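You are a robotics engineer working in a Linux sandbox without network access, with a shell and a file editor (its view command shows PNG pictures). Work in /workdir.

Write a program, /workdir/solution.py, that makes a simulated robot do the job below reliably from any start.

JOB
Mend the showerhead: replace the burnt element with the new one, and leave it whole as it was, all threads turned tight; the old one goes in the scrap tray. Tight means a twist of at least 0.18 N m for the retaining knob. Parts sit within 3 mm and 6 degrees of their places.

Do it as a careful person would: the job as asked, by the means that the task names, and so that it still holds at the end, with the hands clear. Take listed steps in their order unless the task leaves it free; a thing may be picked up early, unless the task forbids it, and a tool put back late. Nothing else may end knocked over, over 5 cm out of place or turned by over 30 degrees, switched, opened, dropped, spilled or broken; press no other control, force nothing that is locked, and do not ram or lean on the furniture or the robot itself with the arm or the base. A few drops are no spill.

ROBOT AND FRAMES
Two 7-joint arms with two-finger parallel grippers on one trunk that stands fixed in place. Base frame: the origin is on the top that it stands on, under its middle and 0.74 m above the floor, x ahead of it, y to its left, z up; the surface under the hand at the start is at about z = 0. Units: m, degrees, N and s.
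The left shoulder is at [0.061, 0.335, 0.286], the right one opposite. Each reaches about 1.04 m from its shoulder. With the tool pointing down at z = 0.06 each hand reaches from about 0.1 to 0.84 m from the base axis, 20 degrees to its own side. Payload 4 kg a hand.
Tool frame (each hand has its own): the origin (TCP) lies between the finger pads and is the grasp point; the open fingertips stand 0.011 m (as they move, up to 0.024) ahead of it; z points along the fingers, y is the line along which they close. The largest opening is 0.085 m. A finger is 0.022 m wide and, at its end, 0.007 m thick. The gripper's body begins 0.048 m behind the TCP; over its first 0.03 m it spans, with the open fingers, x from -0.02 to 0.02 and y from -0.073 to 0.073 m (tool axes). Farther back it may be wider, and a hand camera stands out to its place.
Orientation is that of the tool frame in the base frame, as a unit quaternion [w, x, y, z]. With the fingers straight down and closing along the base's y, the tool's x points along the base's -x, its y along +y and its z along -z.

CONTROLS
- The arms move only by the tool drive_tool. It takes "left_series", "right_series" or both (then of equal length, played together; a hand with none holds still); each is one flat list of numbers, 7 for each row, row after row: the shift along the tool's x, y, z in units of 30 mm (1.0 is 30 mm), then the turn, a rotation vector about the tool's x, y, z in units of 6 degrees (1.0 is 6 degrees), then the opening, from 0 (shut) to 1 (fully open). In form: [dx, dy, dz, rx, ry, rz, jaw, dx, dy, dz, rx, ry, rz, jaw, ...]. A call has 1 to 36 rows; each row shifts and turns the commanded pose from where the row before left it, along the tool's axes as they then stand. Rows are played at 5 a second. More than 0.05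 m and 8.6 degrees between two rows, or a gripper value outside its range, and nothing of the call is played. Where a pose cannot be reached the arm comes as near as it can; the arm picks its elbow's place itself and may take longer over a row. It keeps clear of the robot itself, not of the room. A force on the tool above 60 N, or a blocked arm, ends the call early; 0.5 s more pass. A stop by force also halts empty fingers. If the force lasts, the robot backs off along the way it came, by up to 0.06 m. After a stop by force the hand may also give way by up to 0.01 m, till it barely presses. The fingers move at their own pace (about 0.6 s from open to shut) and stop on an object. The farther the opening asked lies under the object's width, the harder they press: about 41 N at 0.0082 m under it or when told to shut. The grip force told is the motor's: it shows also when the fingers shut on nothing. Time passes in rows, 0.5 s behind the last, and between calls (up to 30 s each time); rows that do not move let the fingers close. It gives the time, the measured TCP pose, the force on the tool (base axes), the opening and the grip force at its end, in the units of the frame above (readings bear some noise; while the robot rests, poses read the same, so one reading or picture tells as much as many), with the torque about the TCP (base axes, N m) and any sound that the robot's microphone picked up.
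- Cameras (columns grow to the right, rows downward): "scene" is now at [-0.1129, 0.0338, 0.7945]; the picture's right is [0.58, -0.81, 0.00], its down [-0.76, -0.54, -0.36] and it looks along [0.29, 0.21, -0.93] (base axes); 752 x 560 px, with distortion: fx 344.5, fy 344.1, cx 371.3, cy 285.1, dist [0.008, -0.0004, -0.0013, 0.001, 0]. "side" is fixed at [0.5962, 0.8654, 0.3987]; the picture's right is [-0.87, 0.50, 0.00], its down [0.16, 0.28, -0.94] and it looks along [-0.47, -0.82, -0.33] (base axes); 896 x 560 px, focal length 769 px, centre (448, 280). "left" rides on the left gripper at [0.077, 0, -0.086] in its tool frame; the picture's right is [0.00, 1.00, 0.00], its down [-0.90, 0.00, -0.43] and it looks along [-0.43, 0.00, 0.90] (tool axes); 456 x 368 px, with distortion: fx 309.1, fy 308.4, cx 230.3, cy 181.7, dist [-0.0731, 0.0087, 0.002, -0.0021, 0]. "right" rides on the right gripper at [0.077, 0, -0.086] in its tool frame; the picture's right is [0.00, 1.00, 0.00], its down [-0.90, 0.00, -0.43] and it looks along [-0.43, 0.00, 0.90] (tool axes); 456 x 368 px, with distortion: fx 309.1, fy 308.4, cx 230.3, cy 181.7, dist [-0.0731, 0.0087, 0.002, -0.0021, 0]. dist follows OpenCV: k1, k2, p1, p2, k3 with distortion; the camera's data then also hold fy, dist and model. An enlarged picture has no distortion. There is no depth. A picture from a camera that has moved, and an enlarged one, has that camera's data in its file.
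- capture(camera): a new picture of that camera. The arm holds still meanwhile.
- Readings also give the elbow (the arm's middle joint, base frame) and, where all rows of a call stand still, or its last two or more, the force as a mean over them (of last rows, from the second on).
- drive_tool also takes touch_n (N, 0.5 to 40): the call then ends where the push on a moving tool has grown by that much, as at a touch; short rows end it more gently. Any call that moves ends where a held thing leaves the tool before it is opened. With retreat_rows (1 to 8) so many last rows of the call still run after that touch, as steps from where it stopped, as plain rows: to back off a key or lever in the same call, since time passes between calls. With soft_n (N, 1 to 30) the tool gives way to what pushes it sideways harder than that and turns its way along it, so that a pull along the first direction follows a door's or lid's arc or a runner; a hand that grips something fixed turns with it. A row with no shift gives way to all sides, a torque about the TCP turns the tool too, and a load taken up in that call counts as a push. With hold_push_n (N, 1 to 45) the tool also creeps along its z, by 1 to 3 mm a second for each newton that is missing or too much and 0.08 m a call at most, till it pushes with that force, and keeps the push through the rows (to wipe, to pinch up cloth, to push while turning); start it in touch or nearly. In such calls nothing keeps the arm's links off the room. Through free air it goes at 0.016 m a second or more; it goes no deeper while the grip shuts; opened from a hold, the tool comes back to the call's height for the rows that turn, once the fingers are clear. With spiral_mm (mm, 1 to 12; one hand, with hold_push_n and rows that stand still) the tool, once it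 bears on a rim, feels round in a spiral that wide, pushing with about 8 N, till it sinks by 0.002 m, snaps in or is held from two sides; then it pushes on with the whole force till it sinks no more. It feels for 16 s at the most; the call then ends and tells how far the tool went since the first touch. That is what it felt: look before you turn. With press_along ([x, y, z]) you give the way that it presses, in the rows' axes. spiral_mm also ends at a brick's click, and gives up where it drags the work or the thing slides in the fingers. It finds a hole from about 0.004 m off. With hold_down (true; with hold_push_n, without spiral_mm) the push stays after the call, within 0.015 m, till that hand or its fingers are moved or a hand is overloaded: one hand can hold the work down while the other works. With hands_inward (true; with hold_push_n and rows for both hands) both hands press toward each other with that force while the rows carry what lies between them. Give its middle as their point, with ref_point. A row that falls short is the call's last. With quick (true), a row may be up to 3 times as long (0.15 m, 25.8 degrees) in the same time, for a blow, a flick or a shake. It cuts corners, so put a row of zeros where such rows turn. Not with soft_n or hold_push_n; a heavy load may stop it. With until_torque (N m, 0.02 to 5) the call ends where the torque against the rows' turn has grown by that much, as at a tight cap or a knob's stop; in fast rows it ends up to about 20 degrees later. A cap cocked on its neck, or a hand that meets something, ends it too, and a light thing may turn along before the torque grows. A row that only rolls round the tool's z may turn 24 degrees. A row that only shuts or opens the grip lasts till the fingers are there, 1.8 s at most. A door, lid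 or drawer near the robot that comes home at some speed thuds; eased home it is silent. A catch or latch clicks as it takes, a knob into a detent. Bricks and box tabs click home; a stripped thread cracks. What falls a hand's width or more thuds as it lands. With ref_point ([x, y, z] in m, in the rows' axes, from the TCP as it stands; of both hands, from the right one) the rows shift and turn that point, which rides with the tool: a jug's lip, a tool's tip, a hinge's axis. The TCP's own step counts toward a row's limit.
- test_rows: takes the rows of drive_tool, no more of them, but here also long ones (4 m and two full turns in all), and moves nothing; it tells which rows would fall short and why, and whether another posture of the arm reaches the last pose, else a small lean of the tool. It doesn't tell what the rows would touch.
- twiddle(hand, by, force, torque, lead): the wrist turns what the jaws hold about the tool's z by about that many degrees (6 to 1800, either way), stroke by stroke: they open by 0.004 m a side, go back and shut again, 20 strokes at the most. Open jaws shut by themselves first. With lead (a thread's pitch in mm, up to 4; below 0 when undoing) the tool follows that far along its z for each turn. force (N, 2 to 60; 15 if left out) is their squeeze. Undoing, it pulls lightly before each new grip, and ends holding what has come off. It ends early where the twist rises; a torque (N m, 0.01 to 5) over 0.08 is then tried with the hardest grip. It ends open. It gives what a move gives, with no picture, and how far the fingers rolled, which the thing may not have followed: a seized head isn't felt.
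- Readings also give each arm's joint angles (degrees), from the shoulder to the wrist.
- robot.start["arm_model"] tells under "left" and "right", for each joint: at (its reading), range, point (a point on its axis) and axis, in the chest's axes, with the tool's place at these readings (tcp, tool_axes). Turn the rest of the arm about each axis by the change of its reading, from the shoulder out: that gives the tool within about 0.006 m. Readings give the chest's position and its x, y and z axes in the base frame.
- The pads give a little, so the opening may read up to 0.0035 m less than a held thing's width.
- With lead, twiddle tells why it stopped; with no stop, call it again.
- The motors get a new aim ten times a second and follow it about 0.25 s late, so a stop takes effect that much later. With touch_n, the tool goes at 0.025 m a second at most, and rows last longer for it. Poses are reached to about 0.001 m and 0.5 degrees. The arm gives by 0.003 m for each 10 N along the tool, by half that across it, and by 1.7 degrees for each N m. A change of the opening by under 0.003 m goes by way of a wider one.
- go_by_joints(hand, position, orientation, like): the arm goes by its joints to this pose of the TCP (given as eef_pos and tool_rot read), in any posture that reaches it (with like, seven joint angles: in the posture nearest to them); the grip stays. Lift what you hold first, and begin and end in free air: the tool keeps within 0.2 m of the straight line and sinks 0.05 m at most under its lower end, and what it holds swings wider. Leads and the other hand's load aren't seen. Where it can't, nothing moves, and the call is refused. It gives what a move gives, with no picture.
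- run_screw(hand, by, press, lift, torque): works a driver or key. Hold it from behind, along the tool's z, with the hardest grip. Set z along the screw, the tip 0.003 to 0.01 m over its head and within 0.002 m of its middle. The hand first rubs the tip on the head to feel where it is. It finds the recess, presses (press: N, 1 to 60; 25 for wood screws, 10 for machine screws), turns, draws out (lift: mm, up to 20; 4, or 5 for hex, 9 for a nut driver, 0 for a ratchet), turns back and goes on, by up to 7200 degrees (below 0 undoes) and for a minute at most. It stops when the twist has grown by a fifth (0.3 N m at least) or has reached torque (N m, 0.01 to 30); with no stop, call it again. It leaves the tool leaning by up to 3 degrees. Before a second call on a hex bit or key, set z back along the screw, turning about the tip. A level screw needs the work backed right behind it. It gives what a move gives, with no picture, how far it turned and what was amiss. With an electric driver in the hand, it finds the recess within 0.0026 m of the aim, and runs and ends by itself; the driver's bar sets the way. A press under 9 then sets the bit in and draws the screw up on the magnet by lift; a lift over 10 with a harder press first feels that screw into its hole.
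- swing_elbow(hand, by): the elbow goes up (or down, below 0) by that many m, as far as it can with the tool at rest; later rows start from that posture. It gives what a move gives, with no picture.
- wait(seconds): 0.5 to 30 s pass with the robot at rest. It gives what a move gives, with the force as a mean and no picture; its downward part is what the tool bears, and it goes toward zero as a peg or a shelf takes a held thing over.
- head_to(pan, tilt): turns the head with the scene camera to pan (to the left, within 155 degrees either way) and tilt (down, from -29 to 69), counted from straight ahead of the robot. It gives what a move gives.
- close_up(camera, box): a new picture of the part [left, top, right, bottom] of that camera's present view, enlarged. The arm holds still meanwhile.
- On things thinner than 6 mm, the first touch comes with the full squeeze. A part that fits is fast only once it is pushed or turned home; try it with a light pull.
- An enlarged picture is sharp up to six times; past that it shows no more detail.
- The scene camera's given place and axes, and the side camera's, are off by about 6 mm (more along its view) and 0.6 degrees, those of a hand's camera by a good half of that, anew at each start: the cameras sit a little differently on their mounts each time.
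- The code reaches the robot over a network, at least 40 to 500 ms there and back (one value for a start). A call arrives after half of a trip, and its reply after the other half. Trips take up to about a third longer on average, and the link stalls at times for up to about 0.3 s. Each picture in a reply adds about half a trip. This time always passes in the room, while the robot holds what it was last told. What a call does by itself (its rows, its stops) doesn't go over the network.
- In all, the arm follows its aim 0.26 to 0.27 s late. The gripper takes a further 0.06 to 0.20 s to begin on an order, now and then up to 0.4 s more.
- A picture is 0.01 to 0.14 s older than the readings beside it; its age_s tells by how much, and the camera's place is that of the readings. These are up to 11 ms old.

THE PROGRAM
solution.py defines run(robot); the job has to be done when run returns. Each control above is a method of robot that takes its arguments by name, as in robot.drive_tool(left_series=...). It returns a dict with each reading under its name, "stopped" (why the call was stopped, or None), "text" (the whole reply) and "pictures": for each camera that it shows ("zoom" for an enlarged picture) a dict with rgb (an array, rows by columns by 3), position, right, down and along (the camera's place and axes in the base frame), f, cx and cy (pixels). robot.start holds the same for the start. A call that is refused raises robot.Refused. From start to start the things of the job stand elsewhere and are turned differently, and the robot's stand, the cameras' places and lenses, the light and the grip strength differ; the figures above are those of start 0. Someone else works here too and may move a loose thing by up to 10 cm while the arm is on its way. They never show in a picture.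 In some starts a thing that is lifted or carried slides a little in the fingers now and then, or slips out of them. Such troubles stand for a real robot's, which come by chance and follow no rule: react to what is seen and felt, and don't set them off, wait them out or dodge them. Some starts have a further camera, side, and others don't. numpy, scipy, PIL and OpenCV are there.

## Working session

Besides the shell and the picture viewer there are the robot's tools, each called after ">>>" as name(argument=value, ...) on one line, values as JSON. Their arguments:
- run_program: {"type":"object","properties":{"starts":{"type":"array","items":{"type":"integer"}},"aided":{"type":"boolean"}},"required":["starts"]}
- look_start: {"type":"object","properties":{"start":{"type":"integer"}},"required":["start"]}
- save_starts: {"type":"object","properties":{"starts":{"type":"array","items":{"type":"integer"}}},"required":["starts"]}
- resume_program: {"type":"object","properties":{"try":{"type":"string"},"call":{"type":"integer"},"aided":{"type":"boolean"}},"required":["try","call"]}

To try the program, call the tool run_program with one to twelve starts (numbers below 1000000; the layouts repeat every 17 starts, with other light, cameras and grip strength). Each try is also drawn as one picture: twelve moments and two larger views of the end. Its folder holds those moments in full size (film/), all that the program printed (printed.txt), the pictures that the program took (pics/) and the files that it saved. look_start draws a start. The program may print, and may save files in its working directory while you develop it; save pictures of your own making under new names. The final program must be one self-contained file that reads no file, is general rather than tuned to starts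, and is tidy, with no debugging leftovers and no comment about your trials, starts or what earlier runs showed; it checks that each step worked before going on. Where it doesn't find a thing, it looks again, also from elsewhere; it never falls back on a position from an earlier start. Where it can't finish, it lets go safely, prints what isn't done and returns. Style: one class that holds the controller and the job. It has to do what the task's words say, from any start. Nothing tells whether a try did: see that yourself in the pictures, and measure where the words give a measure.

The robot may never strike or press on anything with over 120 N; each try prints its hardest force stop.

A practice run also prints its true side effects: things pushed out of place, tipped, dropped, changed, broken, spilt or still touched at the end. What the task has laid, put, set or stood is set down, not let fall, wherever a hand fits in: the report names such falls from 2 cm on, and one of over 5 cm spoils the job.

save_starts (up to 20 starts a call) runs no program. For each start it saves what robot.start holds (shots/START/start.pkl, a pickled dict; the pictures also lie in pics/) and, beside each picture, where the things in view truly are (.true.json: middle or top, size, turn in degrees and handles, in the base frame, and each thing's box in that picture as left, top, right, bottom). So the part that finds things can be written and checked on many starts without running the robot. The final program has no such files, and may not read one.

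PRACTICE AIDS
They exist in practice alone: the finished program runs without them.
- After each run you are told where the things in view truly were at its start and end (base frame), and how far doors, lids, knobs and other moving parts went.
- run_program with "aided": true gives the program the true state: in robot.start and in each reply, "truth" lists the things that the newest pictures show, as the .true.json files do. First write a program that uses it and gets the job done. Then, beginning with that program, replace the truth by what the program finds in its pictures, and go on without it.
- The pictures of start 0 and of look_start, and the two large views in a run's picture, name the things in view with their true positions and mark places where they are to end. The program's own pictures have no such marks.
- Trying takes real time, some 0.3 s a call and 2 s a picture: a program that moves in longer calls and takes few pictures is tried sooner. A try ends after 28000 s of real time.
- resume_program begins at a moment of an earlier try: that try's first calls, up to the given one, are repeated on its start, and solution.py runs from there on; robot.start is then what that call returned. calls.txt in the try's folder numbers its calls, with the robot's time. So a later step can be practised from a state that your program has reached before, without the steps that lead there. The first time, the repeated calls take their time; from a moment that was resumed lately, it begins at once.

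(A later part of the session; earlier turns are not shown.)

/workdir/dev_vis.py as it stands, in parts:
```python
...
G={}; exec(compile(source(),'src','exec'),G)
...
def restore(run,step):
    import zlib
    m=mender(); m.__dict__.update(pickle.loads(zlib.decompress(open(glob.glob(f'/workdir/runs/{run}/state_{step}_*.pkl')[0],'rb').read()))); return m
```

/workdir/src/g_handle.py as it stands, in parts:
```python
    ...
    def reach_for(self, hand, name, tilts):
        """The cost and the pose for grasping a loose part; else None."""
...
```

>>> run_program(starts=[236,237,238,239,240,241,242,243,244,245,246,247], aided=true)

```text
start 236: the program ran to its end; ended at 265 s after 149 calls; force stops 0; side effects: none; picture: runs/036_start236/film.png
truly, at the start (base frame, m): shower body middle [0.174, 0.104, 0.064], turned -163.0 degrees; spray rose middle [0.14, 0.093, 0.091], turned -163.0 degrees; new element middle [0.139, 0.234, 0.022], turned 94.0 degrees; retaining knob middle [0.14, 0.093, 0.125], turned -163.0 degrees; shower scrap top [0.246, -0.134, 0.004], turned -86.0 degrees; black plug middle [0.398, 0.603, 0.006], turned -75.0 degrees; small orange t-shirt middle [0.429, 0.43, 0.023]; red plug middle [0.348, 0.545, 0.006], turned 55.0 degrees; red lead middle [0.463, 0.564, 0.002]; red plug middle [0.348, 0.583, 0.006], turned -84.0 degrees; black plug middle [0.398, 0.641, 0.006], turned -70.0 degrees; leaflet middle [0.614, 0.096, 0.133], turned -90.0 degrees; yellow plug middle [0.348, 0.661, 0.006], turned 69.0 degrees; black lead middle [0.512, 0.622, 0.002]; yellow lead middle [0.462, 0.68, 0.002]; yellow plug middle [0.348, 0.699, 0.006], turned -80.0 degrees
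truly, at the end (base frame, m): shower body middle [0.174, 0.104, 0.064], turned -163.0 degrees; spray rose middle [0.139, 0.094, 0.091], turned -163.0 degrees; new element middle [0.139, 0.234, 0.022], turned 94.0 degrees; retaining knob middle [0.205, 0.059, 0.009], turned -170.0 degrees; shower scrap top [0.246, -0.134, 0.004], turned -86.0 degrees; red plug middle [0.348, 0.545, 0.006], turned 55.0 degrees; red plug middle [0.348, 0.583, 0.006], turned -84.0 degrees; white plug middle [0.348, -0.5, 0.006], turned 89.0 degrees; black plug middle [0.398, 0.603, 0.006], turned -75.0 degrees; blue plug middle [0.398, -0.481, 0.006], turned 86.0 degrees; black plug middle [0.398, 0.641, 0.006], turned -70.0 degrees; yellow plug middle [0.348, 0.661, 0.006], turned 69.0 degrees; small orange t-shirt middle [0.429, 0.43, 0.023]; blue plug middle [0.398, -0.443, 0.006], turned -75.0 degrees; red lead middle [0.463, 0.564, 0.002]; green plug middle [0.348, -0.423, 0.006], turned -79.0 degrees
123 Trouble: dropped.
146 Trouble: neither hand can get at the knob.
146 Trouble: neither hand can get at the knob.
146 Trouble: neither hand can get at the knob.
END 3 of 8

start 237: the program ran to its end; ended at 615 s after 397 calls; force stops 0; side effects: none; picture: runs/036_start237/film.png
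truly, at the start (base frame, m): shower body middle [0.203, 0.185, 0.064], turned 172.0 degrees; spray rose middle [0.168, 0.19, 0.091], turned 172.0 degrees; new element middle [0.293, 0.352, 0.026], turned -31.0 degrees; retaining knob middle [0.168, 0.19, 0.125], turned 172.0 degrees; shower scrap top [0.234, -0.086, 0.004], turned -78.0 degrees; red lead middle [0.463, 0.614, 0.002]; small orange t-shirt middle [0.429, 0.48, 0.023]; black plug middle [0.398, 0.653, 0.006], turned -75.0 degrees; black lead middle [0.512, 0.672, 0.002]; red plug middle [0.348, 0.595, 0.006], turned 55.0 degrees; black plug middle [0.398, 0.691, 0.006], turned -70.0 degrees; red plug middle [0.348, 0.633, 0.006], turned -84.0 degrees; yellow lead middle [0.462, 0.73, 0.002]; yellow plug middle [0.348, 0.711, 0.006], turned 69.0 degrees; yellow plug middle [0.348, 0.749, 0.006], turned -80.0 degrees; leaflet middle [0.632, 0.001, 0.133], turned -93.0 degrees
truly, at the end (base frame, m): shower body middle [0.204, 0.184, 0.064], turned 172.0 degrees; heating chamber middle [0.168, 0.189, 0.056], turned 172.0 degrees; strainer disc middle [0.37, 0.266, 0.008], turned -148.0 degrees; spray rose middle [0.355, 0.03, 0.025], turned -158.0 degrees; new element middle [0.293, 0.352, 0.026], turned -31.0 degrees; retaining knob middle [0.219, 0.056, 0.009], turned 103.0 degrees; shower scrap top [0.234, -0.086, 0.004], turned -78.0 degrees; spares tray middle [0.251, 0.367, 0.011], turned -87.0 degrees; small orange t-shirt middle [0.429, 0.48, 0.023]; red lead middle [0.463, 0.614, 0.002]; leaflet middle [0.632, 0.001, 0.133], turned -93.0 degrees; scrap tray middle [0.234, -0.086, 0.011], turned -78.0 degrees
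124 Trouble: dropped.
175 Trouble: dropped.
218 Trouble: the right arm was stopped: stopped in row 12 (right hand): the held thing left the tool; the commanded pose is now the measured one.
275 Trouble: dropped.
336 Trouble: dropped.
380 Trouble: dropped.
END 7 of 8

start 238: the program ran to its end; ended at 424 s after 244 calls; force stops 0; side effects: none; picture: runs/036_start238/film.png
truly, at the start (base frame, m): shower body middle [0.152, 0.166, 0.064], turned 133.0 degrees; spray rose middle [0.127, 0.192, 0.091], turned 133.0 degrees; new element middle [0.263, 0.438, 0.026], turned -4.0 degrees; retaining knob middle [0.127, 0.192, 0.125], turned 133.0 degrees; shower scrap top [0.237, -0.074, 0.004], turned -88.0 degrees; small orange t-shirt middle [0.429, 0.48, 0.023]; scrap tray middle [0.237, -0.074, 0.011], turned -88.0 degrees; leaflet middle [0.598, 0.156, 0.133], turned -89.0 degrees; small yellow t-shirt middle [0.424, -0.203, 0.021]; red lead middle [0.463, 0.614, 0.002]; red plug middle [0.348, 0.595, 0.006], turned 55.0 degrees; black plug middle [0.398, 0.653, 0.006], turned -75.0 degrees; red plug middle [0.348, 0.633, 0.006], turned -84.0 degrees; black lead middle [0.512, 0.672, 0.002]; black plug middle [0.398, 0.691, 0.006], turned -70.0 degrees; spares tray middle [0.245, 0.416, 0.011], turned -103.0 degrees
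truly, at the end (base frame, m): shower body middle [0.151, 0.166, 0.064], turned 133.0 degrees; spray rose middle [0.127, 0.192, 0.091], turned 133.0 degrees; new element middle [0.263, 0.438, 0.026], turned -4.0 degrees; retaining knob middle [0.101, 0.268, 0.009], turned -151.0 degrees; shower scrap top [0.237, -0.074, 0.004], turned -88.0 degrees; red plug middle [0.348, 0.595, 0.006], turned 55.0 degrees; small orange t-shirt middle [0.429, 0.48, 0.023]; red plug middle [0.348, 0.633, 0.006], turned -84.0 degrees; white plug middle [0.348, -0.45, 0.006], turned 89.0 degrees; black plug middle [0.398, 0.653, 0.006], turned -75.0 degrees; blue plug middle [0.398, -0.431, 0.006], turned 86.0 degrees; black plug middle [0.398, 0.691, 0.006], turned -70.0 degrees; red lead middle [0.463, 0.614, 0.002]; yellow plug middle [0.348, 0.711, 0.006], turned 69.0 degrees; spares tray middle [0.245, 0.416, 0.011], turned -103.0 degrees; blue plug middle [0.398, -0.393, 0.006], turned -75.0 degrees
152 Trouble: dropped.
233 Trouble: neither hand can get at the fallen knob.
241 Trouble: neither hand can get at the fallen knob.
END 2 of 8

start 239: the program ran to its end; ended at 566 s after 375 calls; force stops 0; side effects: none; picture: runs/036_start239/film.png
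truly, at the start (base frame, m): shower body middle [0.279, -0.052, 0.064], turned -150.0 degrees; spray rose middle [0.248, -0.07, 0.091], turned -150.0 degrees; new element middle [0.162, 0.221, 0.026], turned -37.0 degrees; retaining knob middle [0.248, -0.07, 0.125], turned -150.0 degrees; shower scrap top [0.188, -0.278, 0.004], turned -89.0 degrees; leaflet middle [0.58, -0.007, 0.133], turned -90.0 degrees; small yellow t-shirt middle [0.374, -0.403, 0.021]; green lead middle [0.412, -0.554, 0.002]; small orange t-shirt middle [0.379, 0.28, 0.023]; green plug middle [0.298, -0.535, 0.006], turned -77.0 degrees; blue lead middle [0.462, -0.612, 0.002]; blue plug middle [0.348, -0.593, 0.006], turned -75.0 degrees; green plug middle [0.298, -0.573, 0.006], turned -79.0 degrees; scrap tray middle [0.188, -0.278, 0.011], turned -89.0 degrees; spares tray middle [0.2, 0.17, 0.011], turned -90.0 degrees; red lead middle [0.413, 0.414, 0.002]
truly, at the end (base frame, m): shower body middle [0.279, -0.053, 0.064], turned -149.0 degrees; heating chamber middle [0.248, -0.071, 0.056], turned -150.0 degrees; strainer disc middle [0.328, 0.114, 0.008], turned -149.0 degrees; spray rose middle [0.369, -0.151, 0.025], turned -175.0 degrees; new element middle [0.162, 0.221, 0.026], turned -37.0 degrees; retaining knob middle [0.296, -0.225, 0.009], turned -113.0 degrees; shower scrap top [0.188, -0.278, 0.004], turned -89.0 degrees; spares tray middle [0.2, 0.17, 0.011], turned -90.0 degrees; small orange t-shirt middle [0.379, 0.28, 0.023]; leaflet middle [0.58, -0.007, 0.133], turned -90.0 degrees; yellow plug middle [0.298, 0.511, 0.006], turned 69.0 degrees; black plug middle [0.348, 0.491, 0.006], turned -70.0 degrees; yellow lead middle [0.412, 0.53, 0.002]; black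 plug middle [0.348, 0.453, 0.006], turned -75.0 degrees; red plug middle [0.298, 0.395, 0.006], turned 55.0 degrees; red plug middle [0.298, 0.433, 0.006], turned -84.0 degrees
123 Trouble: dropped.
174 Trouble: dropped.
253 Trouble: dropped.
314 Trouble: dropped.
358 Trouble: dropped.
END 7 of 8

start 240: the program ran to its end; ended at 466 s after 337 calls; force stops 0; side effects: none; picture: runs/036_start240/film.png
truly, at the start (base frame, m): shower body middle [0.255, -0.097, 0.064], turned -146.0 degrees; spray rose middle [0.226, -0.117, 0.091], turned -146.0 degrees; new element middle [0.204, 0.25, 0.022], turned 43.0 degrees; retaining knob middle [0.226, -0.117, 0.125], turned -146.0 degrees; shower scrap top [0.211, -0.294, 0.004], turned -102.0 degrees; small yellow t-shirt middle [0.374, -0.453, 0.021]; leaflet middle [0.563, -0.154, 0.133], turned -89.0 degrees; green lead middle [0.412, -0.604, 0.002]; green plug middle [0.298, -0.585, 0.006], turned -77.0 degrees; blue lead middle [0.462, -0.662, 0.002]; blue plug middle [0.348, -0.643, 0.006], turned -75.0 degrees; green plug middle [0.298, -0.623, 0.006], turned -79.0 degrees; small orange t-shirt middle [0.379, 0.23, 0.023]; blue plug middle [0.348, -0.681, 0.006], turned 86.0 degrees; scrap tray middle [0.211, -0.294, 0.011], turned -102.0 degrees
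truly, at the end (base frame, m): shower body middle [0.255, -0.097, 0.064], turned -145.0 degrees; heating chamber middle [0.226, -0.118, 0.056], turned -145.0 degrees; strainer disc middle [0.065, 0.116, 0.008], turned -104.0 degrees; spray rose middle [0.358, -0.185, 0.025], turned -171.0 degrees; new element middle [0.204, 0.25, 0.022], turned 43.0 degrees; retaining knob middle [0.152, -0.104, 0.009], turned -146.0 degrees; burnt element middle [0.226, -0.118, 0.052], turned -145.0 degrees; shower scrap top [0.211, -0.294, 0.004], turned -102.0 degrees; spares tray middle [0.202, 0.118, 0.011], turned -91.0 degrees; yellow plug middle [0.298, 0.461, 0.006], turned 69.0 degrees; black plug middle [0.348, 0.441, 0.006], turned -70.0 degrees; yellow lead middle [0.412, 0.48, 0.002]; black plug middle [0.348, 0.403, 0.006], turned -75.0 degrees; red plug middle [0.298, 0.345, 0.006], turned 55.0 degrees; small orange t-shirt middle [0.379, 0.23, 0.023]; red plug middle [0.298, 0.383, 0.006], turned -84.0 degrees
121 Trouble: dropped.
172 Trouble: dropped.
223 Trouble: dropped.
276 Trouble: dropped.
320 Trouble: dropped.
END 7 of 8

start 241: the program ran to its end; ended at 397 s after 216 calls; force stops 0; side effects: none; picture: runs/036_start241/film.png
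truly, at the start (base frame, m): shower body middle [0.209, 0.107, 0.064], turned -164.0 degrees; spray rose middle [0.175, 0.098, 0.091], turned -164.0 degrees; new element middle [0.217, 0.225, 0.022], turned 133.0 degrees; retaining knob middle [0.175, 0.098, 0.125], turned -164.0 degrees; shower scrap top [0.257, -0.089, 0.004], turned -106.0 degrees; small orange t-shirt middle [0.429, 0.43, 0.023]; leaflet middle [0.592, 0.078, 0.133], turned -72.0 degrees; scrap tray middle [0.257, -0.089, 0.011], turned -106.0 degrees; red plug middle [0.348, 0.545, 0.006], turned 55.0 degrees; red lead middle [0.463, 0.564, 0.002]; red plug middle [0.348, 0.583, 0.006], turned -84.0 degrees; black plug middle [0.398, 0.603, 0.006], turned -75.0 degrees; black plug middle [0.398, 0.641, 0.006], turned -70.0 degrees; black lead middle [0.512, 0.622, 0.002]; small yellow t-shirt middle [0.424, -0.253, 0.021]; yellow plug middle [0.348, 0.661, 0.006], turned 69.0 degrees
truly, at the end (base frame, m): shower body middle [0.209, 0.107, 0.064], turned -164.0 degrees; spray rose middle [0.175, 0.097, 0.091], turned -164.0 degrees; new element middle [0.217, 0.225, 0.022], turned 133.0 degrees; retaining knob middle [0.123, 0.036, 0.009], turned -157.0 degrees; shower scrap top [0.257, -0.089, 0.004], turned -106.0 degrees; red plug middle [0.348, 0.545, 0.006], turned 55.0 degrees; red plug middle [0.348, 0.583, 0.006], turned -84.0 degrees; white plug middle [0.348, -0.5, 0.006], turned 89.0 degrees; black plug middle [0.398, 0.603, 0.006], turned -75.0 degrees; blue plug middle [0.398, -0.481, 0.006], turned 86.0 degrees; black plug middle [0.398, 0.641, 0.006], turned -70.0 degrees; yellow plug middle [0.348, 0.661, 0.006], turned 69.0 degrees; small orange t-shirt middle [0.429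, 0.43, 0.023]; blue plug middle [0.398, -0.443, 0.006], turned -75.0 degrees; red lead middle [0.463, 0.564, 0.002]; green plug middle [0.348, -0.423, 0.006], turned -79.0 degrees
124 Trouble: dropped.
175 Trouble: dropped.
204 Trouble: neither hand can get at the fallen knob.
212 Trouble: neither hand can get at the fallen knob.
END 3 of 8

start 242: the program ran to its end; ended at 656 s after 420 calls; force stops 0; side effects: none; picture: runs/036_start242/film.png
truly, at the start (base frame, m): shower body middle [0.313, -0.088, 0.064], turned -155.0 degrees; spray rose middle [0.28, -0.103, 0.091], turned -155.0 degrees; new element middle [0.237, 0.16, 0.026], turned -145.0 degrees; retaining knob middle [0.28, -0.103, 0.125], turned -155.0 degrees; shower scrap top [0.227, -0.286, 0.004], turned -96.0 degrees; leaflet middle [0.576, -0.139, 0.133], turned -93.0 degrees; scrap tray middle [0.227, -0.286, 0.011], turned -96.0 degrees; small yellow t-shirt middle [0.374, -0.453, 0.021]; small orange t-shirt middle [0.379, 0.23, 0.023]; maize cup middle [0.88, 0.08, 0.168], turned 0.0 degrees; bean cup middle [0.88, -0.07, 0.168], turned 0.0 degrees
truly, at the end (base frame, m): shower body middle [0.311, -0.088, 0.064], turned -155.0 degrees; heating chamber middle [0.279, -0.103, 0.056], turned -155.0 degrees; strainer disc middle [0.167, -0.033, 0.008], turned 167.0 degrees; spray rose middle [0.383, -0.209, 0.025], turned -150.0 degrees; new element middle [0.237, 0.16, 0.026], turned -145.0 degrees; retaining knob middle [0.314, 0.062, 0.009], turned -154.0 degrees; burnt element middle [0.279, -0.103, 0.052], turned -155.0 degrees; shower scrap top [0.227, -0.286, 0.004], turned -96.0 degrees; spares tray middle [0.204, 0.119, 0.011], turned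 -87.0 degrees; scrap tray middle [0.227, -0.286, 0.011], turned -96.0 degrees; green plug middle [0.298, -0.585, 0.006], turned -77.0 degrees; small yellow t-shirt middle [0.374, -0.453, 0.021]; green plug middle [0.298, -0.623, 0.006], turned -79.0 degrees; blue plug middle [0.348, -0.643, 0.006], turned -75.0 degrees; green lead middle [0.412, -0.604, 0.002]; blue plug middle [0.348, -0.681, 0.006], turned 86.0 degrees
135 Trouble: dropped.
186 Trouble: dropped.
270 Trouble: dropped.
359 Trouble: dropped.
403 Trouble: dropped.
END 7 of 8

start 243: the program ran to its end; ended at 370 s after 193 calls; force stops 0; side effects: none; picture: runs/036_start243/film.png
truly, at the start (base frame, m): shower body middle [0.15, 0.158, 0.064], turned 157.0 degrees; spray rose middle [0.117, 0.172, 0.091], turned 157.0 degrees; new element middle [0.266, 0.512, 0.022], turned -116.0 degrees; retaining knob middle [0.117, 0.172, 0.125], turned 157.0 degrees; shower scrap top [0.245, -0.078, 0.004], turned -91.0 degrees; scrap tray middle [0.245, -0.078, 0.011], turned -91.0 degrees; red lead middle [0.463, 0.614, 0.002]; black plug middle [0.398, 0.653, 0.006], turned -75.0 degrees; small orange t-shirt middle [0.429, 0.48, 0.023]; black plug middle [0.398, 0.691, 0.006], turned -70.0 degrees; red plug middle [0.348, 0.595, 0.006], turned 55.0 degrees; red plug middle [0.348, 0.633, 0.006], turned -84.0 degrees; black lead middle [0.512, 0.672, 0.002]; yellow lead middle [0.462, 0.73, 0.002]; leaflet middle [0.655, 0.089, 0.133], turned -90.0 degrees; yellow plug middle [0.348, 0.711, 0.006], turned 69.0 degrees
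truly, at the end (base frame, m): shower body middle [0.148, 0.157, 0.064], turned 157.0 degrees; spray rose middle [0.115, 0.171, 0.091], turned 157.0 degrees; new element middle [0.266, 0.512, 0.022], turned -116.0 degrees; retaining knob middle [0.175, 0.217, 0.009], turned 147.0 degrees; shower scrap top [0.245, -0.078, 0.004], turned -91.0 degrees; red plug middle [0.348, 0.595, 0.006], turned 55.0 degrees; small orange t-shirt middle [0.429, 0.48, 0.023]; red plug middle [0.348, 0.633, 0.006], turned -84.0 degrees; black plug middle [0.398, 0.653, 0.006], turned -75.0 degrees; white plug middle [0.348, -0.45, 0.006], turned 89.0 degrees; blue plug middle [0.398, -0.431, 0.006], turned 86.0 degrees; black plug middle [0.398, 0.691, 0.006], turned -70.0 degrees; red lead middle [0.463, 0.614, 0.002]; yellow plug middle [0.348, 0.711, 0.006], turned 69.0 degrees; blue plug middle [0.398, -0.393, 0.006], turned -75.0 degrees; green plug middle [0.348, -0.373, 0.006], turned -79.0 degrees
130 Trouble: dropped.
177 Trouble: the fingers met something on the way down to the knob.
183 Trouble: the fingers met something on the way down to the knob.
189 Trouble: the fingers met something on the way down to the knob.
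END 3 of 8

start 244: the program ran to its end; ended at 515 s after 350 calls; force stops 0; side effects: none; picture: runs/036_start244/film.png
truly, at the start (base frame, m): shower body middle [0.182, 0.018, 0.064], turned -161.0 degrees; spray rose middle [0.148, 0.007, 0.091], turned -161.0 degrees; new element middle [0.056, 0.24, 0.022], turned 126.0 degrees; retaining knob middle [0.148, 0.007, 0.125], turned -161.0 degrees; shower scrap top [0.211, -0.191, 0.004], turned -94.0 degrees; leaflet middle [0.538, -0.034, 0.133], turned -89.0 degrees; small orange t-shirt middle [0.379, 0.33, 0.023]; spares tray middle [0.219, 0.229, 0.011], turned -84.0 degrees; small yellow t-shirt middle [0.374, -0.353, 0.021]; red lead middle [0.413, 0.464, 0.002]; red plug middle [0.298, 0.445, 0.006], turned 55.0 degrees; scrap tray middle [0.211, -0.191, 0.011], turned -94.0 degrees; red plug middle [0.298, 0.483, 0.006], turned -84.0 degrees; black plug middle [0.348, 0.503, 0.006], turned -75.0 degrees
truly, at the end (base frame, m): shower body middle [0.182, 0.018, 0.064], turned -162.0 degrees; heating chamber middle [0.147, 0.007, 0.056], turned -162.0 degrees; strainer disc middle [0.063, -0.132, 0.008], turned -155.0 degrees; spray rose middle [0.359, -0.151, 0.025], turned -144.0 degrees; new element middle [0.056, 0.24, 0.022], turned 126.0 degrees; retaining knob middle [0.306, -0.065, 0.009], turned -75.0 degrees; shower scrap top [0.211, -0.191, 0.004], turned -94.0 degrees; scrap tray middle [0.211, -0.191, 0.011], turned -94.0 degrees; blue plug middle [0.348, -0.543, 0.006], turned -75.0 degrees; blue plug middle [0.348, -0.581, 0.006], turned 86.0 degrees; green plug middle [0.298, -0.523, 0.006], turned -79.0 degrees; white plug middle [0.298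, -0.6, 0.006], turned 89.0 degrees; green plug middle [0.298, -0.485, 0.006], turned -77.0 degrees; green lead middle [0.412, -0.504, 0.002]; blue lead middle [0.462, -0.562, 0.002]; small yellow t-shirt middle [0.374, -0.353, 0.021]
126 Trouble: dropped.
177 Trouble: dropped.
228 Trouble: dropped.
289 Trouble: dropped.
333 Trouble: dropped.
END 7 of 8

start 245: the program ran to its end; ended at 546 s after 382 calls; force stops 0; side effects: none; picture: runs/036_start245/film.png
truly, at the start (base frame, m): shower body middle [0.232, -0.089, 0.064], turned -133.0 degrees; spray rose middle [0.208, -0.115, 0.091], turned -133.0 degrees; new element middle [0.203, 0.141, 0.026], turned 161.0 degrees; retaining knob middle [0.208, -0.115, 0.125], turned -133.0 degrees; shower scrap top [0.226, -0.293, 0.004], turned -84.0 degrees; leaflet middle [0.603, -0.088, 0.133], turned -88.0 degrees; small yellow t-shirt middle [0.374, -0.453, 0.021]; green lead middle [0.412, -0.604, 0.002]; blue lead middle [0.462, -0.662, 0.002]; blue plug middle [0.348, -0.643, 0.006], turned -75.0 degrees; green plug middle [0.298, -0.585, 0.006], turned -77.0 degrees; green plug middle [0.298, -0.623, 0.006], turned -79.0 degrees; blue plug middle [0.348, -0.681, 0.006], turned 86.0 degrees; white plug middle [0.298, -0.7, 0.006], turned 89.0 degrees; small orange t-shirt middle [0.379, 0.23, 0.023]
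truly, at the end (base frame, m): shower body middle [0.233, -0.089, 0.064], turned -133.0 degrees; heating chamber middle [0.208, -0.116, 0.056], turned -133.0 degrees; strainer disc middle [0.432, -0.065, 0.008], turned -152.0 degrees; spray rose middle [0.357, -0.171, 0.025], turned -159.0 degrees; new element middle [0.203, 0.141, 0.026], turned 161.0 degrees; retaining knob middle [0.201, 0.0, 0.009], turned -144.0 degrees; burnt element middle [0.208, -0.116, 0.052], turned -133.0 degrees; shower scrap top [0.226, -0.293, 0.004], turned -84.0 degrees; leaflet middle [0.603, -0.088, 0.133], turned -88.0 degrees; yellow plug middle [0.298, 0.499, 0.006], turned -80.0 degrees; small orange t-shirt middle [0.379, 0.23, 0.023]; yellow plug middle [0.298, 0.461, 0.006], turned 69.0 degrees; black plug middle [0.348, 0.441, 0.006], turned -70.0 degrees; yellow lead middle [0.412, 0.48, 0.002]; spares tray middle [0.191, 0.122, 0.011], turned -66.0 degrees; black plug middle [0.348, 0.403, 0.006], turned -75.0 degrees
122 Trouble: dropped.
195 Trouble: dropped.
271 Trouble: dropped.
321 Trouble: dropped.
365 Trouble: dropped.
END 7 of 8

start 246: the program ran to its end; ended at 624 s after 411 calls; force stops 0; side effects: none; picture: runs/036_start246/film.png
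truly, at the start (base frame, m): shower body middle [0.226, 0.009, 0.064], turned 147.0 degrees; spray rose middle [0.196, 0.029, 0.091], turned 147.0 degrees; new element middle [0.158, 0.154, 0.022], turned 157.0 degrees; retaining knob middle [0.196, 0.029, 0.125], turned 147.0 degrees; shower scrap top [0.255, -0.2, 0.004], turned -97.0 degrees; small orange t-shirt middle [0.429, 0.33, 0.023]; spares tray middle [0.267, 0.231, 0.011], turned -88.0 degrees; red lead middle [0.463, 0.464, 0.002]; red plug middle [0.348, 0.445, 0.006], turned 55.0 degrees; leaflet middle [0.643, -0.044, 0.133], turned -95.0 degrees; black plug middle [0.398, 0.503, 0.006], turned -75.0 degrees; red plug middle [0.348, 0.483, 0.006], turned -84.0 degrees; black lead middle [0.512, 0.522, 0.002]; small yellow t-shirt middle [0.424, -0.353, 0.021]; black plug middle [0.398, 0.541, 0.006], turned -70.0 degrees; scrap tray middle [0.255, -0.2, 0.011], turned -97.0 degrees
truly, at the end (base frame, m): shower body middle [0.226, 0.01, 0.064], turned 148.0 degrees; heating chamber middle [0.196, 0.029, 0.056], turned 148.0 degrees; strainer disc middle [0.472, 0.003, 0.008], turned 121.0 degrees; spray rose middle [0.404, 0.134, 0.025], turned 134.0 degrees; new element middle [0.158, 0.154, 0.022], turned 157.0 degrees; retaining knob middle [0.344, 0.045, 0.009], turned -132.0 degrees; shower scrap top [0.255, -0.2, 0.004], turned -97.0 degrees; leaflet middle [0.643, -0.044, 0.133], turned -95.0 degrees; yellow plug middle [0.348, 0.561, 0.006], turned 69.0 degrees; yellow plug middle [0.348, 0.599, 0.006], turned -80.0 degrees; black plug middle [0.398, 0.541, 0.006], turned -70.0 degrees; red plug middle [0.348, 0.483, 0.006], turned -84.0 degrees; black plug middle [0.398, 0.503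, 0.006], turned -75.0 degrees; red plug middle [0.348, 0.445, 0.006], turned 55.0 degrees; yellow lead middle [0.462, 0.58, 0.002]; red lead middle [0.463, 0.464, 0.002]
122 Trouble: dropped.
173 Trouble: dropped.
267 Trouble: dropped.
350 Trouble: dropped.
394 Trouble: dropped.
END 7 of 8

start 247: the program ran to its end; ended at 653 s after 361 calls; force stops 0; side effects: none; picture: runs/036_start247/film.png
truly, at the start (base frame, m): shower body middle [0.098, 0.127, 0.064], turned 179.0 degrees; spray rose middle [0.062, 0.128, 0.091], turned 179.0 degrees; new element middle [0.26, 0.016, 0.022], turned -167.0 degrees; retaining knob middle [0.062, 0.128, 0.125], turned 179.0 degrees; shower scrap top [0.177, -0.184, 0.004], turned -77.0 degrees; small orange t-shirt middle [0.379, 0.38, 0.023]; leaflet middle [0.593, -0.008, 0.133], turned -91.0 degrees; red lead middle [0.413, 0.514, 0.002]; red plug middle [0.298, 0.495, 0.006], turned 55.0 degrees; black lead middle [0.462, 0.572, 0.002]; black plug middle [0.348, 0.553, 0.006], turned -75.0 degrees; red plug middle [0.298, 0.533, 0.006], turned -84.0 degrees; black plug middle [0.348, 0.591, 0.006], turned -70.0 degrees; yellow lead middle [0.412, 0.63, 0.002]; yellow plug middle [0.298, 0.611, 0.006], turned 69.0 degrees; yellow plug middle [0.298, 0.649, 0.006], turned -80.0 degrees
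truly, at the end (base frame, m): shower body middle [0.098, 0.128, 0.064], turned -180.0 degrees; heating chamber middle [0.062, 0.128, 0.056], turned -180.0 degrees; strainer disc middle [0.296, -0.101, 0.008], turned 148.0 degrees; spray rose middle [0.119, 0.008, 0.025], turned 176.0 degrees; new element middle [0.26, 0.016, 0.022], turned -167.0 degrees; retaining knob middle [-0.005, 0.145, 0.009], turned -45.0 degrees; burnt element middle [0.062, 0.128, 0.052], turned -180.0 degrees; shower scrap top [0.177, -0.184, 0.004], turned -77.0 degrees; scrap tray middle [0.177, -0.184, 0.011], turned -77.0 degrees; small yellow t-shirt middle [0.374, -0.303, 0.021]; leaflet middle [0.593, -0.008, 0.133], turned -91.0 degrees; black plug middle [0.348, 0.553, 0.006], turned -75.0 degrees; black plug middle [0.348, 0.591, 0.006], turned -70.0 degrees; red plug middle [0.298, 0.495, 0.006], turned 55.0 degrees; red lead middle [0.413, 0.514, 0.002]; yellow lead middle [0.412, 0.63, 0.002]
122 Trouble: dropped.
196 Trouble: dropped.
247 Trouble: dropped.
300 Trouble: dropped.
344 Trouble: dropped.
END 7 of 8
```

```bash
cd /workdir; for d in runs/036_*; do echo == $d; grep -E "DROP|ONROSE|ends|graspat|TROUBLE|GAVEUP|CRASH" $d/log.txt | grep -v "TROUBLE dropped" | grep -v -E "graspat .* (rose|strainer)" | awk '/DROP/{p=1} p' | cut -c11-170 | sed 's/  */ /g; s/from \[[^]]*\] //' | head -24; done | head -c 26000
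```

```text
== runs/036_start236
 DROP knob step 2 rod [139.5 93.6] ([0.205, 0.059, 0.009], 0)
 ONROSE None ([0.205, 0.059, 0.009], 0)
 ends knob [0.0, 0.0, 1.0] [0.4 1.8] 0
 ends knob [0.0, 0.0, 1.0] [0.6 0.7] 0
 TROUBLE neither hand can get at the knob
 TROUBLE neither hand can get at the knob
 TROUBLE neither hand can get at the knob
 GAVEUP None {}
== runs/036_start237
 DROP knob step 2 rod [167.1 189.9] ([0.141, 0.178, 0.119], 27)
 ONROSE [140.5 181. 104. ] ([0.141, 0.178, 0.119], 27)
 ONROSE [140.3 178.3 104. ] ([0.141, 0.178, 0.119], 27)
 graspat right knob [140.3 178.3 131. 202.8 0. ] 0.0319 [0.5, -0.9, 0.5]
 ends knob [0.0, 0.0, 1.0] [1.3 1.2] 0
 graspat right knob [217.4 59.5 30.7 228.1 0. ] 0.0315 [-0.1, -0.8, -0.3]
 DROP knob step 3 rod [167.7 189.8] ([0.159, 0.161, 0.119], 26)
 ONROSE [158.2 161.2 104. ] ([0.159, 0.161, 0.119], 26)
 ONROSE [158.6 159.6 104. ] ([0.159, 0.161, 0.119], 26)
 graspat right knob [158.6 159.6 131. 253.3 0. ] 0.0326 [-0.3, -0.6, -1.2]
 ends knob [0.0, 0.0, 1.0] [0. 0.5] 0
 graspat right knob [219.1 59.7 27.8 228.1 0. ] 0.0322 [0.3, -0.7, 0.6]
 TROUBLE the right arm was stopped: stopped in row 12 (right hand): the held thing left the tool; the commanded pose is now the measured one
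 ONROSE None ([0.202, 0.093, 0.009], 0)
 ends knob [0.0, 0.0, 1.0] [0.1 0.9] 0
 ends knob [0.0, 0.0, 1.0] [ 0.2 -0.1] 0
 graspat right knob [202.3 93.1 23.6 243.1 15. ] 0.0317 [-4.0, -0.6, 8.3]
 graspat right knob [306.4 28.4 27.7 215.8 0. ] 0.0316 [-0.1, 1.0, 0.5]
 DROP knob step 4 rod [167.8 189.9] ([0.142, 0.18, 0.12], 29)
 ONROSE [141. 181.7 104. ] ([0.142, 0.18, 0.12], 29)
 ONROSE [140.9 179.3 104. ] ([0.142, 0.18, 0.12], 29)
 graspat right knob [140.9 179.3 131. 200.4 0. ] 0.032 [-0.1, -0.1, -0.3]
 ends knob [0.0, 0.0, 1.0] [ 0.6 -0.2] 0
 DROP rose step 5 rod [168. 189.6] ([0.355, 0.03, 0.025], 0)
== runs/036_start238
 DROP knob step 2 rod [127.3 192.4] ([0.101, 0.268, 0.009], 180)
 ONROSE None ([0.101, 0.268, 0.009], 180)
 ends knob None None 180
 ends knob [0.0, 0.0, -1.0] [-2.4 -1.9] 180
 ends knob [0.0, 0.0, -1.0] [ 1.8 -0.8] 180
 TROUBLE neither hand can get at the fallen knob
 ends knob None None 180
 ends knob [0.0, 0.0, -1.0] [-1.4 -2.1] 180
 TROUBLE neither hand can get at the fallen knob
 GAVEUP None {'knob': array([ 0., 0., -1.])}
== runs/036_start239
 DROP knob step 2 rod [247.6 -70.7] ([0.277, -0.057, 0.119], 24)
 ONROSE [275.8 -54.5 104. ] ([0.277, -0.057, 0.119], 24)
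 ONROSE [272.5 -57.9 104. ] ([0.277, -0.057, 0.119], 24)
 graspat right knob [272.5 -57.9 131. 207.4 0. ] 0.032 [1.1, 1.2, -0.1]
 ends knob [0.0, 0.0, 1.0] [ 1.8 -0.6] 0
 graspat right knob [ 296.2 -226.7 29.2 184.1 0. ] 0.032 [0.4, 0.9, -0.1]
 DROP knob step 3 rod [247.6 -69.9] ([0.228, -0.159, 0.009], 0)
 ONROSE None ([0.228, -0.159, 0.009], 0)
 ends knob [0.0, 0.0, 1.0] [0.4 0.9] 0
 ends knob [0.0, 0.0, 1.0] [1.8 0.1] 0
 graspat left knob [ 228.2 -160.2 27.6 99.2 -15. ] 0.0314 [0.6, -0.7, 0.2]
 graspat right knob [326.3 83.7 27.9 184.1 0. ] 0.0321 [-0.2, 0.6, -0.6]
 DROP knob step 4 rod [247.7 -70.5] ([0.224, -0.094, 0.113], 0)
 ONROSE [223.3 -93.4 104. ] ([0.224, -0.094, 0.113], 0)
 ONROSE [222.9 -94.7 104. ] ([0.224, -0.094, 0.113], 0)
 graspat right knob [222.9 -94.7 131. 224.9 0. ] 0.032 [-0.9, 0.2, 0.1]
 ends knob [0.0, 0.0, 1.0] [0.4 0.3] 0
 DROP rose step 5 rod [247.5 -70.3] ([0.369, -0.151, 0.025], 0)
 DROP strainer step 6 rod [247.9 -71.1] ([0.328, 0.114, 0.008], 0)
== runs/036_start240
 DROP knob step 2 rod [ 226.2 -117.3] ([0.237, -0.089, 0.119], 25)
 ONROSE [236. -88.5 104. ] ([0.237, -0.089, 0.119], 25)
 ONROSE [236.9 -92. 104. ] ([0.237, -0.089, 0.119], 25)
 graspat right knob [236.9 -92. 131. 247.2 0. ] 0.032 [0.3, 0.6, -0.3]
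 ends knob [0.0, 0.0, 1.0] [1.2 0.2] 0
 graspat right knob [ 330.5 -218.5 29.1 182.2 0. ] 0.0317 [0.8, 0.4, 0.1]
 DROP knob step 3 rod [ 226.5 -117.5] ([0.251, -0.093, 0.113], 0)
 ONROSE [251.4 -92.2 104. ] ([0.251, -0.093, 0.113], 0)
 ONROSE [252.6 -93.6 104. ] ([0.251, -0.093, 0.113], 0)
 graspat right knob [252.6 -93.6 131. 223.1 0. ] 0.0322 [0.2, -0.2, 0.4]
 ends knob [0.0, 0.0, 1.0] [ 0.2 -0.1] 0
 graspat right knob [ 329.4 -220. 27. 182.2 0. ] 0.0319 [0.3, -0.6, 0.8]
 DROP knob step 4 rod [ 226.8 -117.8] ([0.152, -0.104, 0.009], 0)
 ONROSE None ([0.152, -0.104, 0.009], 0)
 ends knob [0.0, 0.0, 1.0] [0.7 0.9] 0
 ends knob [0.0, 0.0, 1.0] [0.6 0.7] 0
 DROP rose step 5 rod [ 226.8 -117.9] ([0.358, -0.185, 0.025], 0)
 DROP strainer step 6 rod [ 226.1 -118.5] ([0.065, 0.116, 0.008], 0)
== runs/036_start241
 DROP knob step 2 rod [174.2 97.8] ([0.154, 0.118, 0.119], 27)
 ONROSE [159. 115.7 104. ] ([0.154, 0.118, 0.119], 27)
 ONROSE [154.6 116.6 104. ] ([0.154, 0.118, 0.119], 27)
 graspat right knob [154.6 116.6 131. 316.2 0. ] 0.032 [-0.3, -0.2, -1.0]
 ends knob [0.0, 0.0, 1.0] [0.9 0.6] 0
 graspat right knob [366. -0.2 27. 207.3 0. ] 0.0321 [1.1, 0.3, 0.6]
 DROP knob step 3 rod [174.1 97.6] ([0.123, 0.036, 0.009], 180)
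 ONROSE None ([0.123, 0.036, 0.009], 180)
 ends knob [0.0, 0.0, -1.0] [-0.5 1.7] 180
 ends knob [0.0, 0.0, -1.0] [-1.6 -1.1] 180
 TROUBLE neither hand can get at the fallen knob
 ends knob [0.0, 0.0, -1.0] [-1.9 -1.2] 180
 TROUBLE neither hand can get at the fallen knob
 GAVEUP None {'knob': array([ 0., 0., -1.])}
== runs/036_start242
 DROP knob step 2 rod [ 279.9 -103.2] ([0.303, -0.091, 0.12], 32)
 ONROSE [302.5 -88.3 104. ] ([0.303, -0.091, 0.12], 32)
 ONROSE [302.9 -89.7 104. ] ([0.303, -0.091, 0.12], 32)
 graspat left knob [302.9 -89.7 131. 30.9 0. ] 0.0316 [0.1, 0.0, -0.2]
 ends knob [0.0, 0.0, 1.0] [ 1. -0.8] 0
 graspat left knob [320.9 57.7 28.5 153.4 0. ] 0.0316 [0.4, -0.1, 0.4]
 DROP knob step 3 rod [ 279.7 -103.7] ([0.299, -0.073, 0.12], 90)
 ONROSE [301.3 -67.2 104. ] ([0.299, -0.073, 0.12], 90)
 ONROSE [301.4 -66.5 104. ] ([0.299, -0.073, 0.12], 90)
 graspat left knob [301.4 -66.5 131. 59.6 0. ] 0.034 [0.4, 0.8, 0.1]
 ends knob [-0.61, 0.79, 0.0] [ 0.5 -0.8] 90
 graspat left knob [341.1 46.2 30. 127.7 -30. ] 0.0314 [-0.1, -0.9, -0.8]
 ends knob [0.62, 0.78, 0.0] [ 0.6 -0.7] 90
 graspat left knob [182.5 -35.8 30. 51.4 50. ] 0.0314 [0.7, -1.0, 0.0]
 ends knob [0.0, 0.0, 1.0] [ 0.5 -0.3] 0
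 graspat left knob [314.2 60.9 29. 153.4 0. ] 0.0312 [0.4, 0.6, 0.9]
 DROP knob step 4 rod [ 279.7 -103.5] ([0.076, 0.021, 0.009], 180)
 ONROSE None ([0.076, 0.021, 0.009], 180)
 ends knob [0.0, 0.0, -1.0] [ 3. -2.5] 180
 ends knob [0.0, 0.0, -1.0] [ 0.3 -1.6] 180
 graspat left knob [ 87.9 22.5 30. 195. -30. ] 0.032 [0.0, 0.2, -0.1]
 ends knob [-0.55, 0.84, 0.0] [ 0.1 -0.1] 90
 graspat left knob [149.7 501.8 30. 123.1 50. ] 0.0318 [0.8, 1.1, 0.2]
 ends knob [0.0, 0.0, 1.0] [ 1.1 -0.6] 0
== runs/036_start243
 DROP knob step 2 rod [117.6 171.8] ([0.175, 0.217, 0.009], 0)
 ONROSE None ([0.175, 0.217, 0.009], 0)
 ends knob [0.0, 0.0, 1.0] [ 0.3 -0.3] 0
 ends knob [0.0, 0.0, 1.0] [ 0.5 -0.1] 0
 TROUBLE the fingers met something on the way down to the knob
 TROUBLE the fingers met something on the way down to the knob
 TROUBLE the fingers met something on the way down to the knob
 GAVEUP None {}
== runs/036_start244
 DROP knob step 2 rod [148.3 6.7] ([0.15, -0.024, 0.119], 25)
 ONROSE [152. -23.5 104. ] ([0.15, -0.024, 0.119], 25)
 ONROSE [148.9 -20.9 104. ] ([0.15, -0.024, 0.119], 25)
 graspat left knob [148.9 -20.9 131. 91. 0. ] 0.0325 [-0.1, -0.3, 0.8]
 ends knob [0.0, 0.0, 1.0] [ 0.3 -1.2] 0
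 graspat left knob [287.3 -58.2 27.7 140.9 0. ] 0.032 [0.2, 0.8, -0.2]
 DROP knob step 3 rod [147.8 7. ] ([0.181, 0.0, 0.113], 0)
 ONROSE [181.5 0.5 104. ] ([0.181, 0.0, 0.113], 0)
 ONROSE [181.2 0.1 104. ] ([0.181, 0.0, 0.113], 0)
 graspat left knob [181.2 0.1 131. 169. 0. ] 0.0316 [0.5, 0.6, 0.1]
 ends knob [0.0, 0.0, 1.0] [ 0.9 -0.9] 0
 graspat left knob [288.3 -55.9 27.9 140.9 0. ] 0.0313 [-0.7, -0.2, 1.0]
 DROP knob step 4 rod [147.9 6.8] ([0.12, -0.024, 0.113], 0)
 ONROSE [120.1 -24.5 104. ] ([0.12, -0.024, 0.113], 0)
 ONROSE [119.4 -24.6 104. ] ([0.12, -0.024, 0.113], 0)
 graspat left knob [119.4 -24.6 131. 46.7 0. ] 0.0316 [0.0, 0.5, 0.0]
 ends knob [0.0, 0.0, 1.0] [ 0.8 -0.8] 0
 DROP rose step 5 rod [148.7 6.3] ([0.359, -0.151, 0.025], 0)
 DROP strainer step 6 rod [148.5 6.2] ([0.063, -0.132, 0.008], 0)
== runs/036_start245
 DROP knob step 2 rod [ 208.1 -115.2] ([0.223, -0.194, 0.016], 90)
 ONROSE None ([0.223, -0.194, 0.016], 90)
 ends knob [0.73, 0.69, 0.0] [0.2 0.9] 90
 ends knob [0.73, 0.68, 0.0] [ 0.8 -0.3] 90
 graspat right knob [ 228.9 -199.8 45. 313.1 30. ] 0.0181 [0.5, 0.3, 0.9]
 ends knob [0.31, -0.95, 0.0] [-0.1 0.3] 90
 graspat right knob [ 351.8 -130.7 30. 288. 50. ] 0.0319 [1.0, -0.3, -0.2]
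 ends knob [0.0, 0.0, 1.0] [0.8 0.4] 0
 graspat right knob [ 309. -184.8 27. 190.1 0. ] 0.0316 [0.1, 0.2, 0.2]
 DROP knob step 3 rod [ 207.9 -115.2] ([0.26, -0.192, 0.009], 0)
 ONROSE None ([0.26, -0.192, 0.009], 0)
 ends knob [0.0, 0.0, 1.0] [0.4 2.2] 0
 ends knob [0.0, 0.0, 1.0] [ 0.7 -0.1] 0
 graspat left knob [ 260.5 -191.6 25.4 101. -15. ] 0.032 [-0.5, -0.8, 1.7]
 graspat right knob [355.9 -96.5 27.5 190.1 0. ] 0.0318 [-0.2, 0.2, 0.6]
 DROP knob step 4 rod [ 208. -114.8] ([0.201, 0.0, 0.009], 0)
 ONROSE None ([0.201, 0.0, 0.009], 0)
 ends knob [0.0, 0.0, 1.0] [ 2. -0.1] 0
 ends knob [0.0, 0.0, 1.0] [0.7 1.2] 0
 DROP rose step 5 rod [ 208.1 -115.3] ([0.357, -0.171, 0.025], 0)
 DROP strainer step 6 rod [ 207.9 -115.6] ([0.432, -0.065, 0.008], 0)
== runs/036_start246
 DROP knob step 2 rod [195.6 28.8] ([0.184, 0.001, 0.119], 26)
 ONROSE [182.4 1.8 104. ] ([0.184, 0.001, 0.119], 26)
 ONROSE [183.4 0.3 104. ] ([0.184, 0.001, 0.119], 26)
 graspat right knob [183.4 0.3 131. 246.4 0. ] 0.0328 [0.2, -0.5, -0.8]
 ends knob [0.0, 0.0, 1.0] [0.8 1.1] 0
 graspat right knob [349.1 44.4 27.1 212.8 0. ] 0.0316 [-1.1, 0.7, -1.4]
 DROP knob step 3 rod [195.2 29.1] ([0.164, 0.285, 0.009], 0)
 ONROSE None ([0.164, 0.285, 0.009], 0)
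 ends knob [0.0, 0.0, 1.0] [ 0.9 -0.7] 0
 ends knob [0.0, 0.0, 1.0] [ 0.3 -0.3] 0
 graspat right knob [164.9 284. 21.4 167.8 -30. ] 0.0319 [0.2, -3.5, 5.9]
 graspat right knob [344.5 44.9 27. 212.8 0. ] 0.0319 [-0.3, -0.8, -0.2]
 DROP knob step 4 rod [195.5 28.7] ([0.077, -0.087, 0.009], 180)
 ONROSE None ([0.077, -0.087, 0.009], 180)
 ends knob [0.0, 0.0, -1.0] [1.2 1.7] 180
 ends knob [0.0, 0.0, -1.0] [0.8 0.7] 180
 graspat right knob [ 89.4 -89.4 30. 345. 50. ] 0.032 [0.2, 0.4, 0.2]
 ends knob [0.15, -0.99, 0.0] [-0. -0.3] 90
 graspat right knob [427.8 -20.1 30. 278.4 50. ] 0.0319 [-0.2, -0.1, 0.0]
 ends knob [0.0, 0.0, 1.0] [0.6 0.7] 0
 DROP rose step 5 rod [195.8 29.2] ([0.404, 0.134, 0.025], 0)
 DROP strainer step 6 rod [195.5 29.1] ([0.472, 0.003, 0.008], 0)
== runs/036_start247
 DROP knob step 2 rod [ 62.2 127.7] ([0.141, 0.086, 0.009], 180)
 ONROSE None ([0.141, 0.086, 0.009], 180)
 ends knob [0.0, 0.0, -1.0] [0.2 0.1] 180
 ends knob [0.0, 0.0, -1.0] [ 1.5 -0.5] 180
 graspat right knob [148.5 75.1 30. 300. 50. ] 0.0311 [0.1, -0.6, 0.4]
 ends knob [-0.01, -1.0, 0.0] [-0.1 0.4] 90
 graspat right knob [359.8 4.4 30. 269.7 50. ] 0.0311 [-0.4, -0.1, -0.3]
 ends knob [0.0, 0.0, 1.0] [-0. -0.] 0
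 graspat right knob [ 271.9 -125.4 28.6 203.7 0. ] 0.0311 [0.5, 0.2, -0.1]
 DROP knob step 3 rod [ 61.7 128.1] ([0.045, 0.101, 0.119], 24)
 ONROSE [ 43.5 101.3 104. ] ([0.045, 0.101, 0.119], 24)
 ONROSE [ 44.1 99.7 104. ] ([0.045, 0.101, 0.119], 24)
 graspat right knob [ 44.1 99.7 131. 237.8 0. ] 0.0315 [0.3, 0.0, 0.3]
 ends knob [0.0, 0.0, 1.0] [ 0.1 -0.1] 0
 graspat right knob [191.9 -19.3 29.5 227.3 0. ] 0.0317 [0.3, -0.1, -0.4]
 DROP knob step 4 rod [ 61.9 127.7] ([-0.005, 0.145, 0.009], 0)
 ONROSE None ([-0.005, 0.145, 0.009], 0)
 ends knob [0.0, 0.0, 1.0] [-0.1 0.2] 0
 ends knob [0.0, 0.0, 1.0] [-0.4 0.4] 0
 DROP rose step 5 rod [ 61.8 128. ] ([0.119, 0.008, 0.025], 0)
 DROP strainer step 6 rod [ 62.3 127.6] ([0.296, -0.101, 0.008], 0)
```

```bash
cd /workdir && sed -n '/STEP 3/,$p' runs/036_start243/log.txt | cut -c1-200 | head; grep -n "" runs/036_start243/calls.txt | sed -n '170,180p' | cut -c1-160; ls runs/036_start243/film; grep -l "room to work" runs/*/printed.txt; cat > t46.py <<'EOF'
from dev_vis import *
m=restore('036_start243',3); print(m.loose, m.rod, m.pipe, m.worker, m.parked_yaw)
for h in ('left','right'): print(h, m.reach_for(h,'knob',[0.]), m.reach_for(h,'knob',G['GRASP_TILTS']))
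EOF
python t46.py
```

```text
153  295.4 STEP 3 knob right
159  311.2  see knob [174.7 218.6  -6.8] moved [-0.7  1.7 -8.8] 0.79 52 err [-0.3  1.6 -6.8]
173  325.3  mount left 4 [-2.6  0.6 -7.5 11.5  3.   3.6]
175  325.3  see knob [174.8 216.7   1.3] moved [-0.6 -0.1 -0.7] 0.8 52 err [-0.2 -0.3  1.3]
177  332.1 TROUBLE the fingers met something on the way down to the knob
181  338.1  see knob [174.6 216.6   1.2] moved [-0.9 -0.2 -0.8] 0.8 52 err [-0.4 -0.4  1.2]
183  343.7 TROUBLE the fingers met something on the way down to the knob
187  349.6  see knob [174.7 216.4   0.9] moved [-0.8 -0.5 -1.1] 0.78 52 err [-0.3 -0.6  0.9]
189  355.2 TROUBLE the fingers met something on the way down to the knob
190  359.5 GAVEUP None {}
170:170 322.1 s drive_tool
171:171 322.3 s close_up
172:172 322.7 s test_rows
173:173 325.3 s drive_tool
174:174 326.5 s test_rows
175:175 326.8 s close_up
176:176 330.0 s drive_tool
177:177 332.1 s drive_tool
178:178 336.5 s drive_tool
179:179 336.9 s test_rows
180:180 338.1 s drive_tool
00_0s.png
01_26s.png
02_55s.png
03_73s.png
04_91s.png
05_119s.png
06_159s.png
07_194s.png
08_231s.png
09_273s.png
10_330s.png
11_370s.png
runs/018_start29/printed.txt
{'new element': array([0.2672, 0.5111, 0.002 ]), 'knob': array([0.1755, 0.2169, 0.002 ])} [0.1175 0.1719] -22.266933056915235 right {('right', 'knob'): 230.2942462466376}
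left None (5.440930010378361, array([ 0.1755,  0.2169,  0.0198, 35.6327, 40.    ]))
right None None
```

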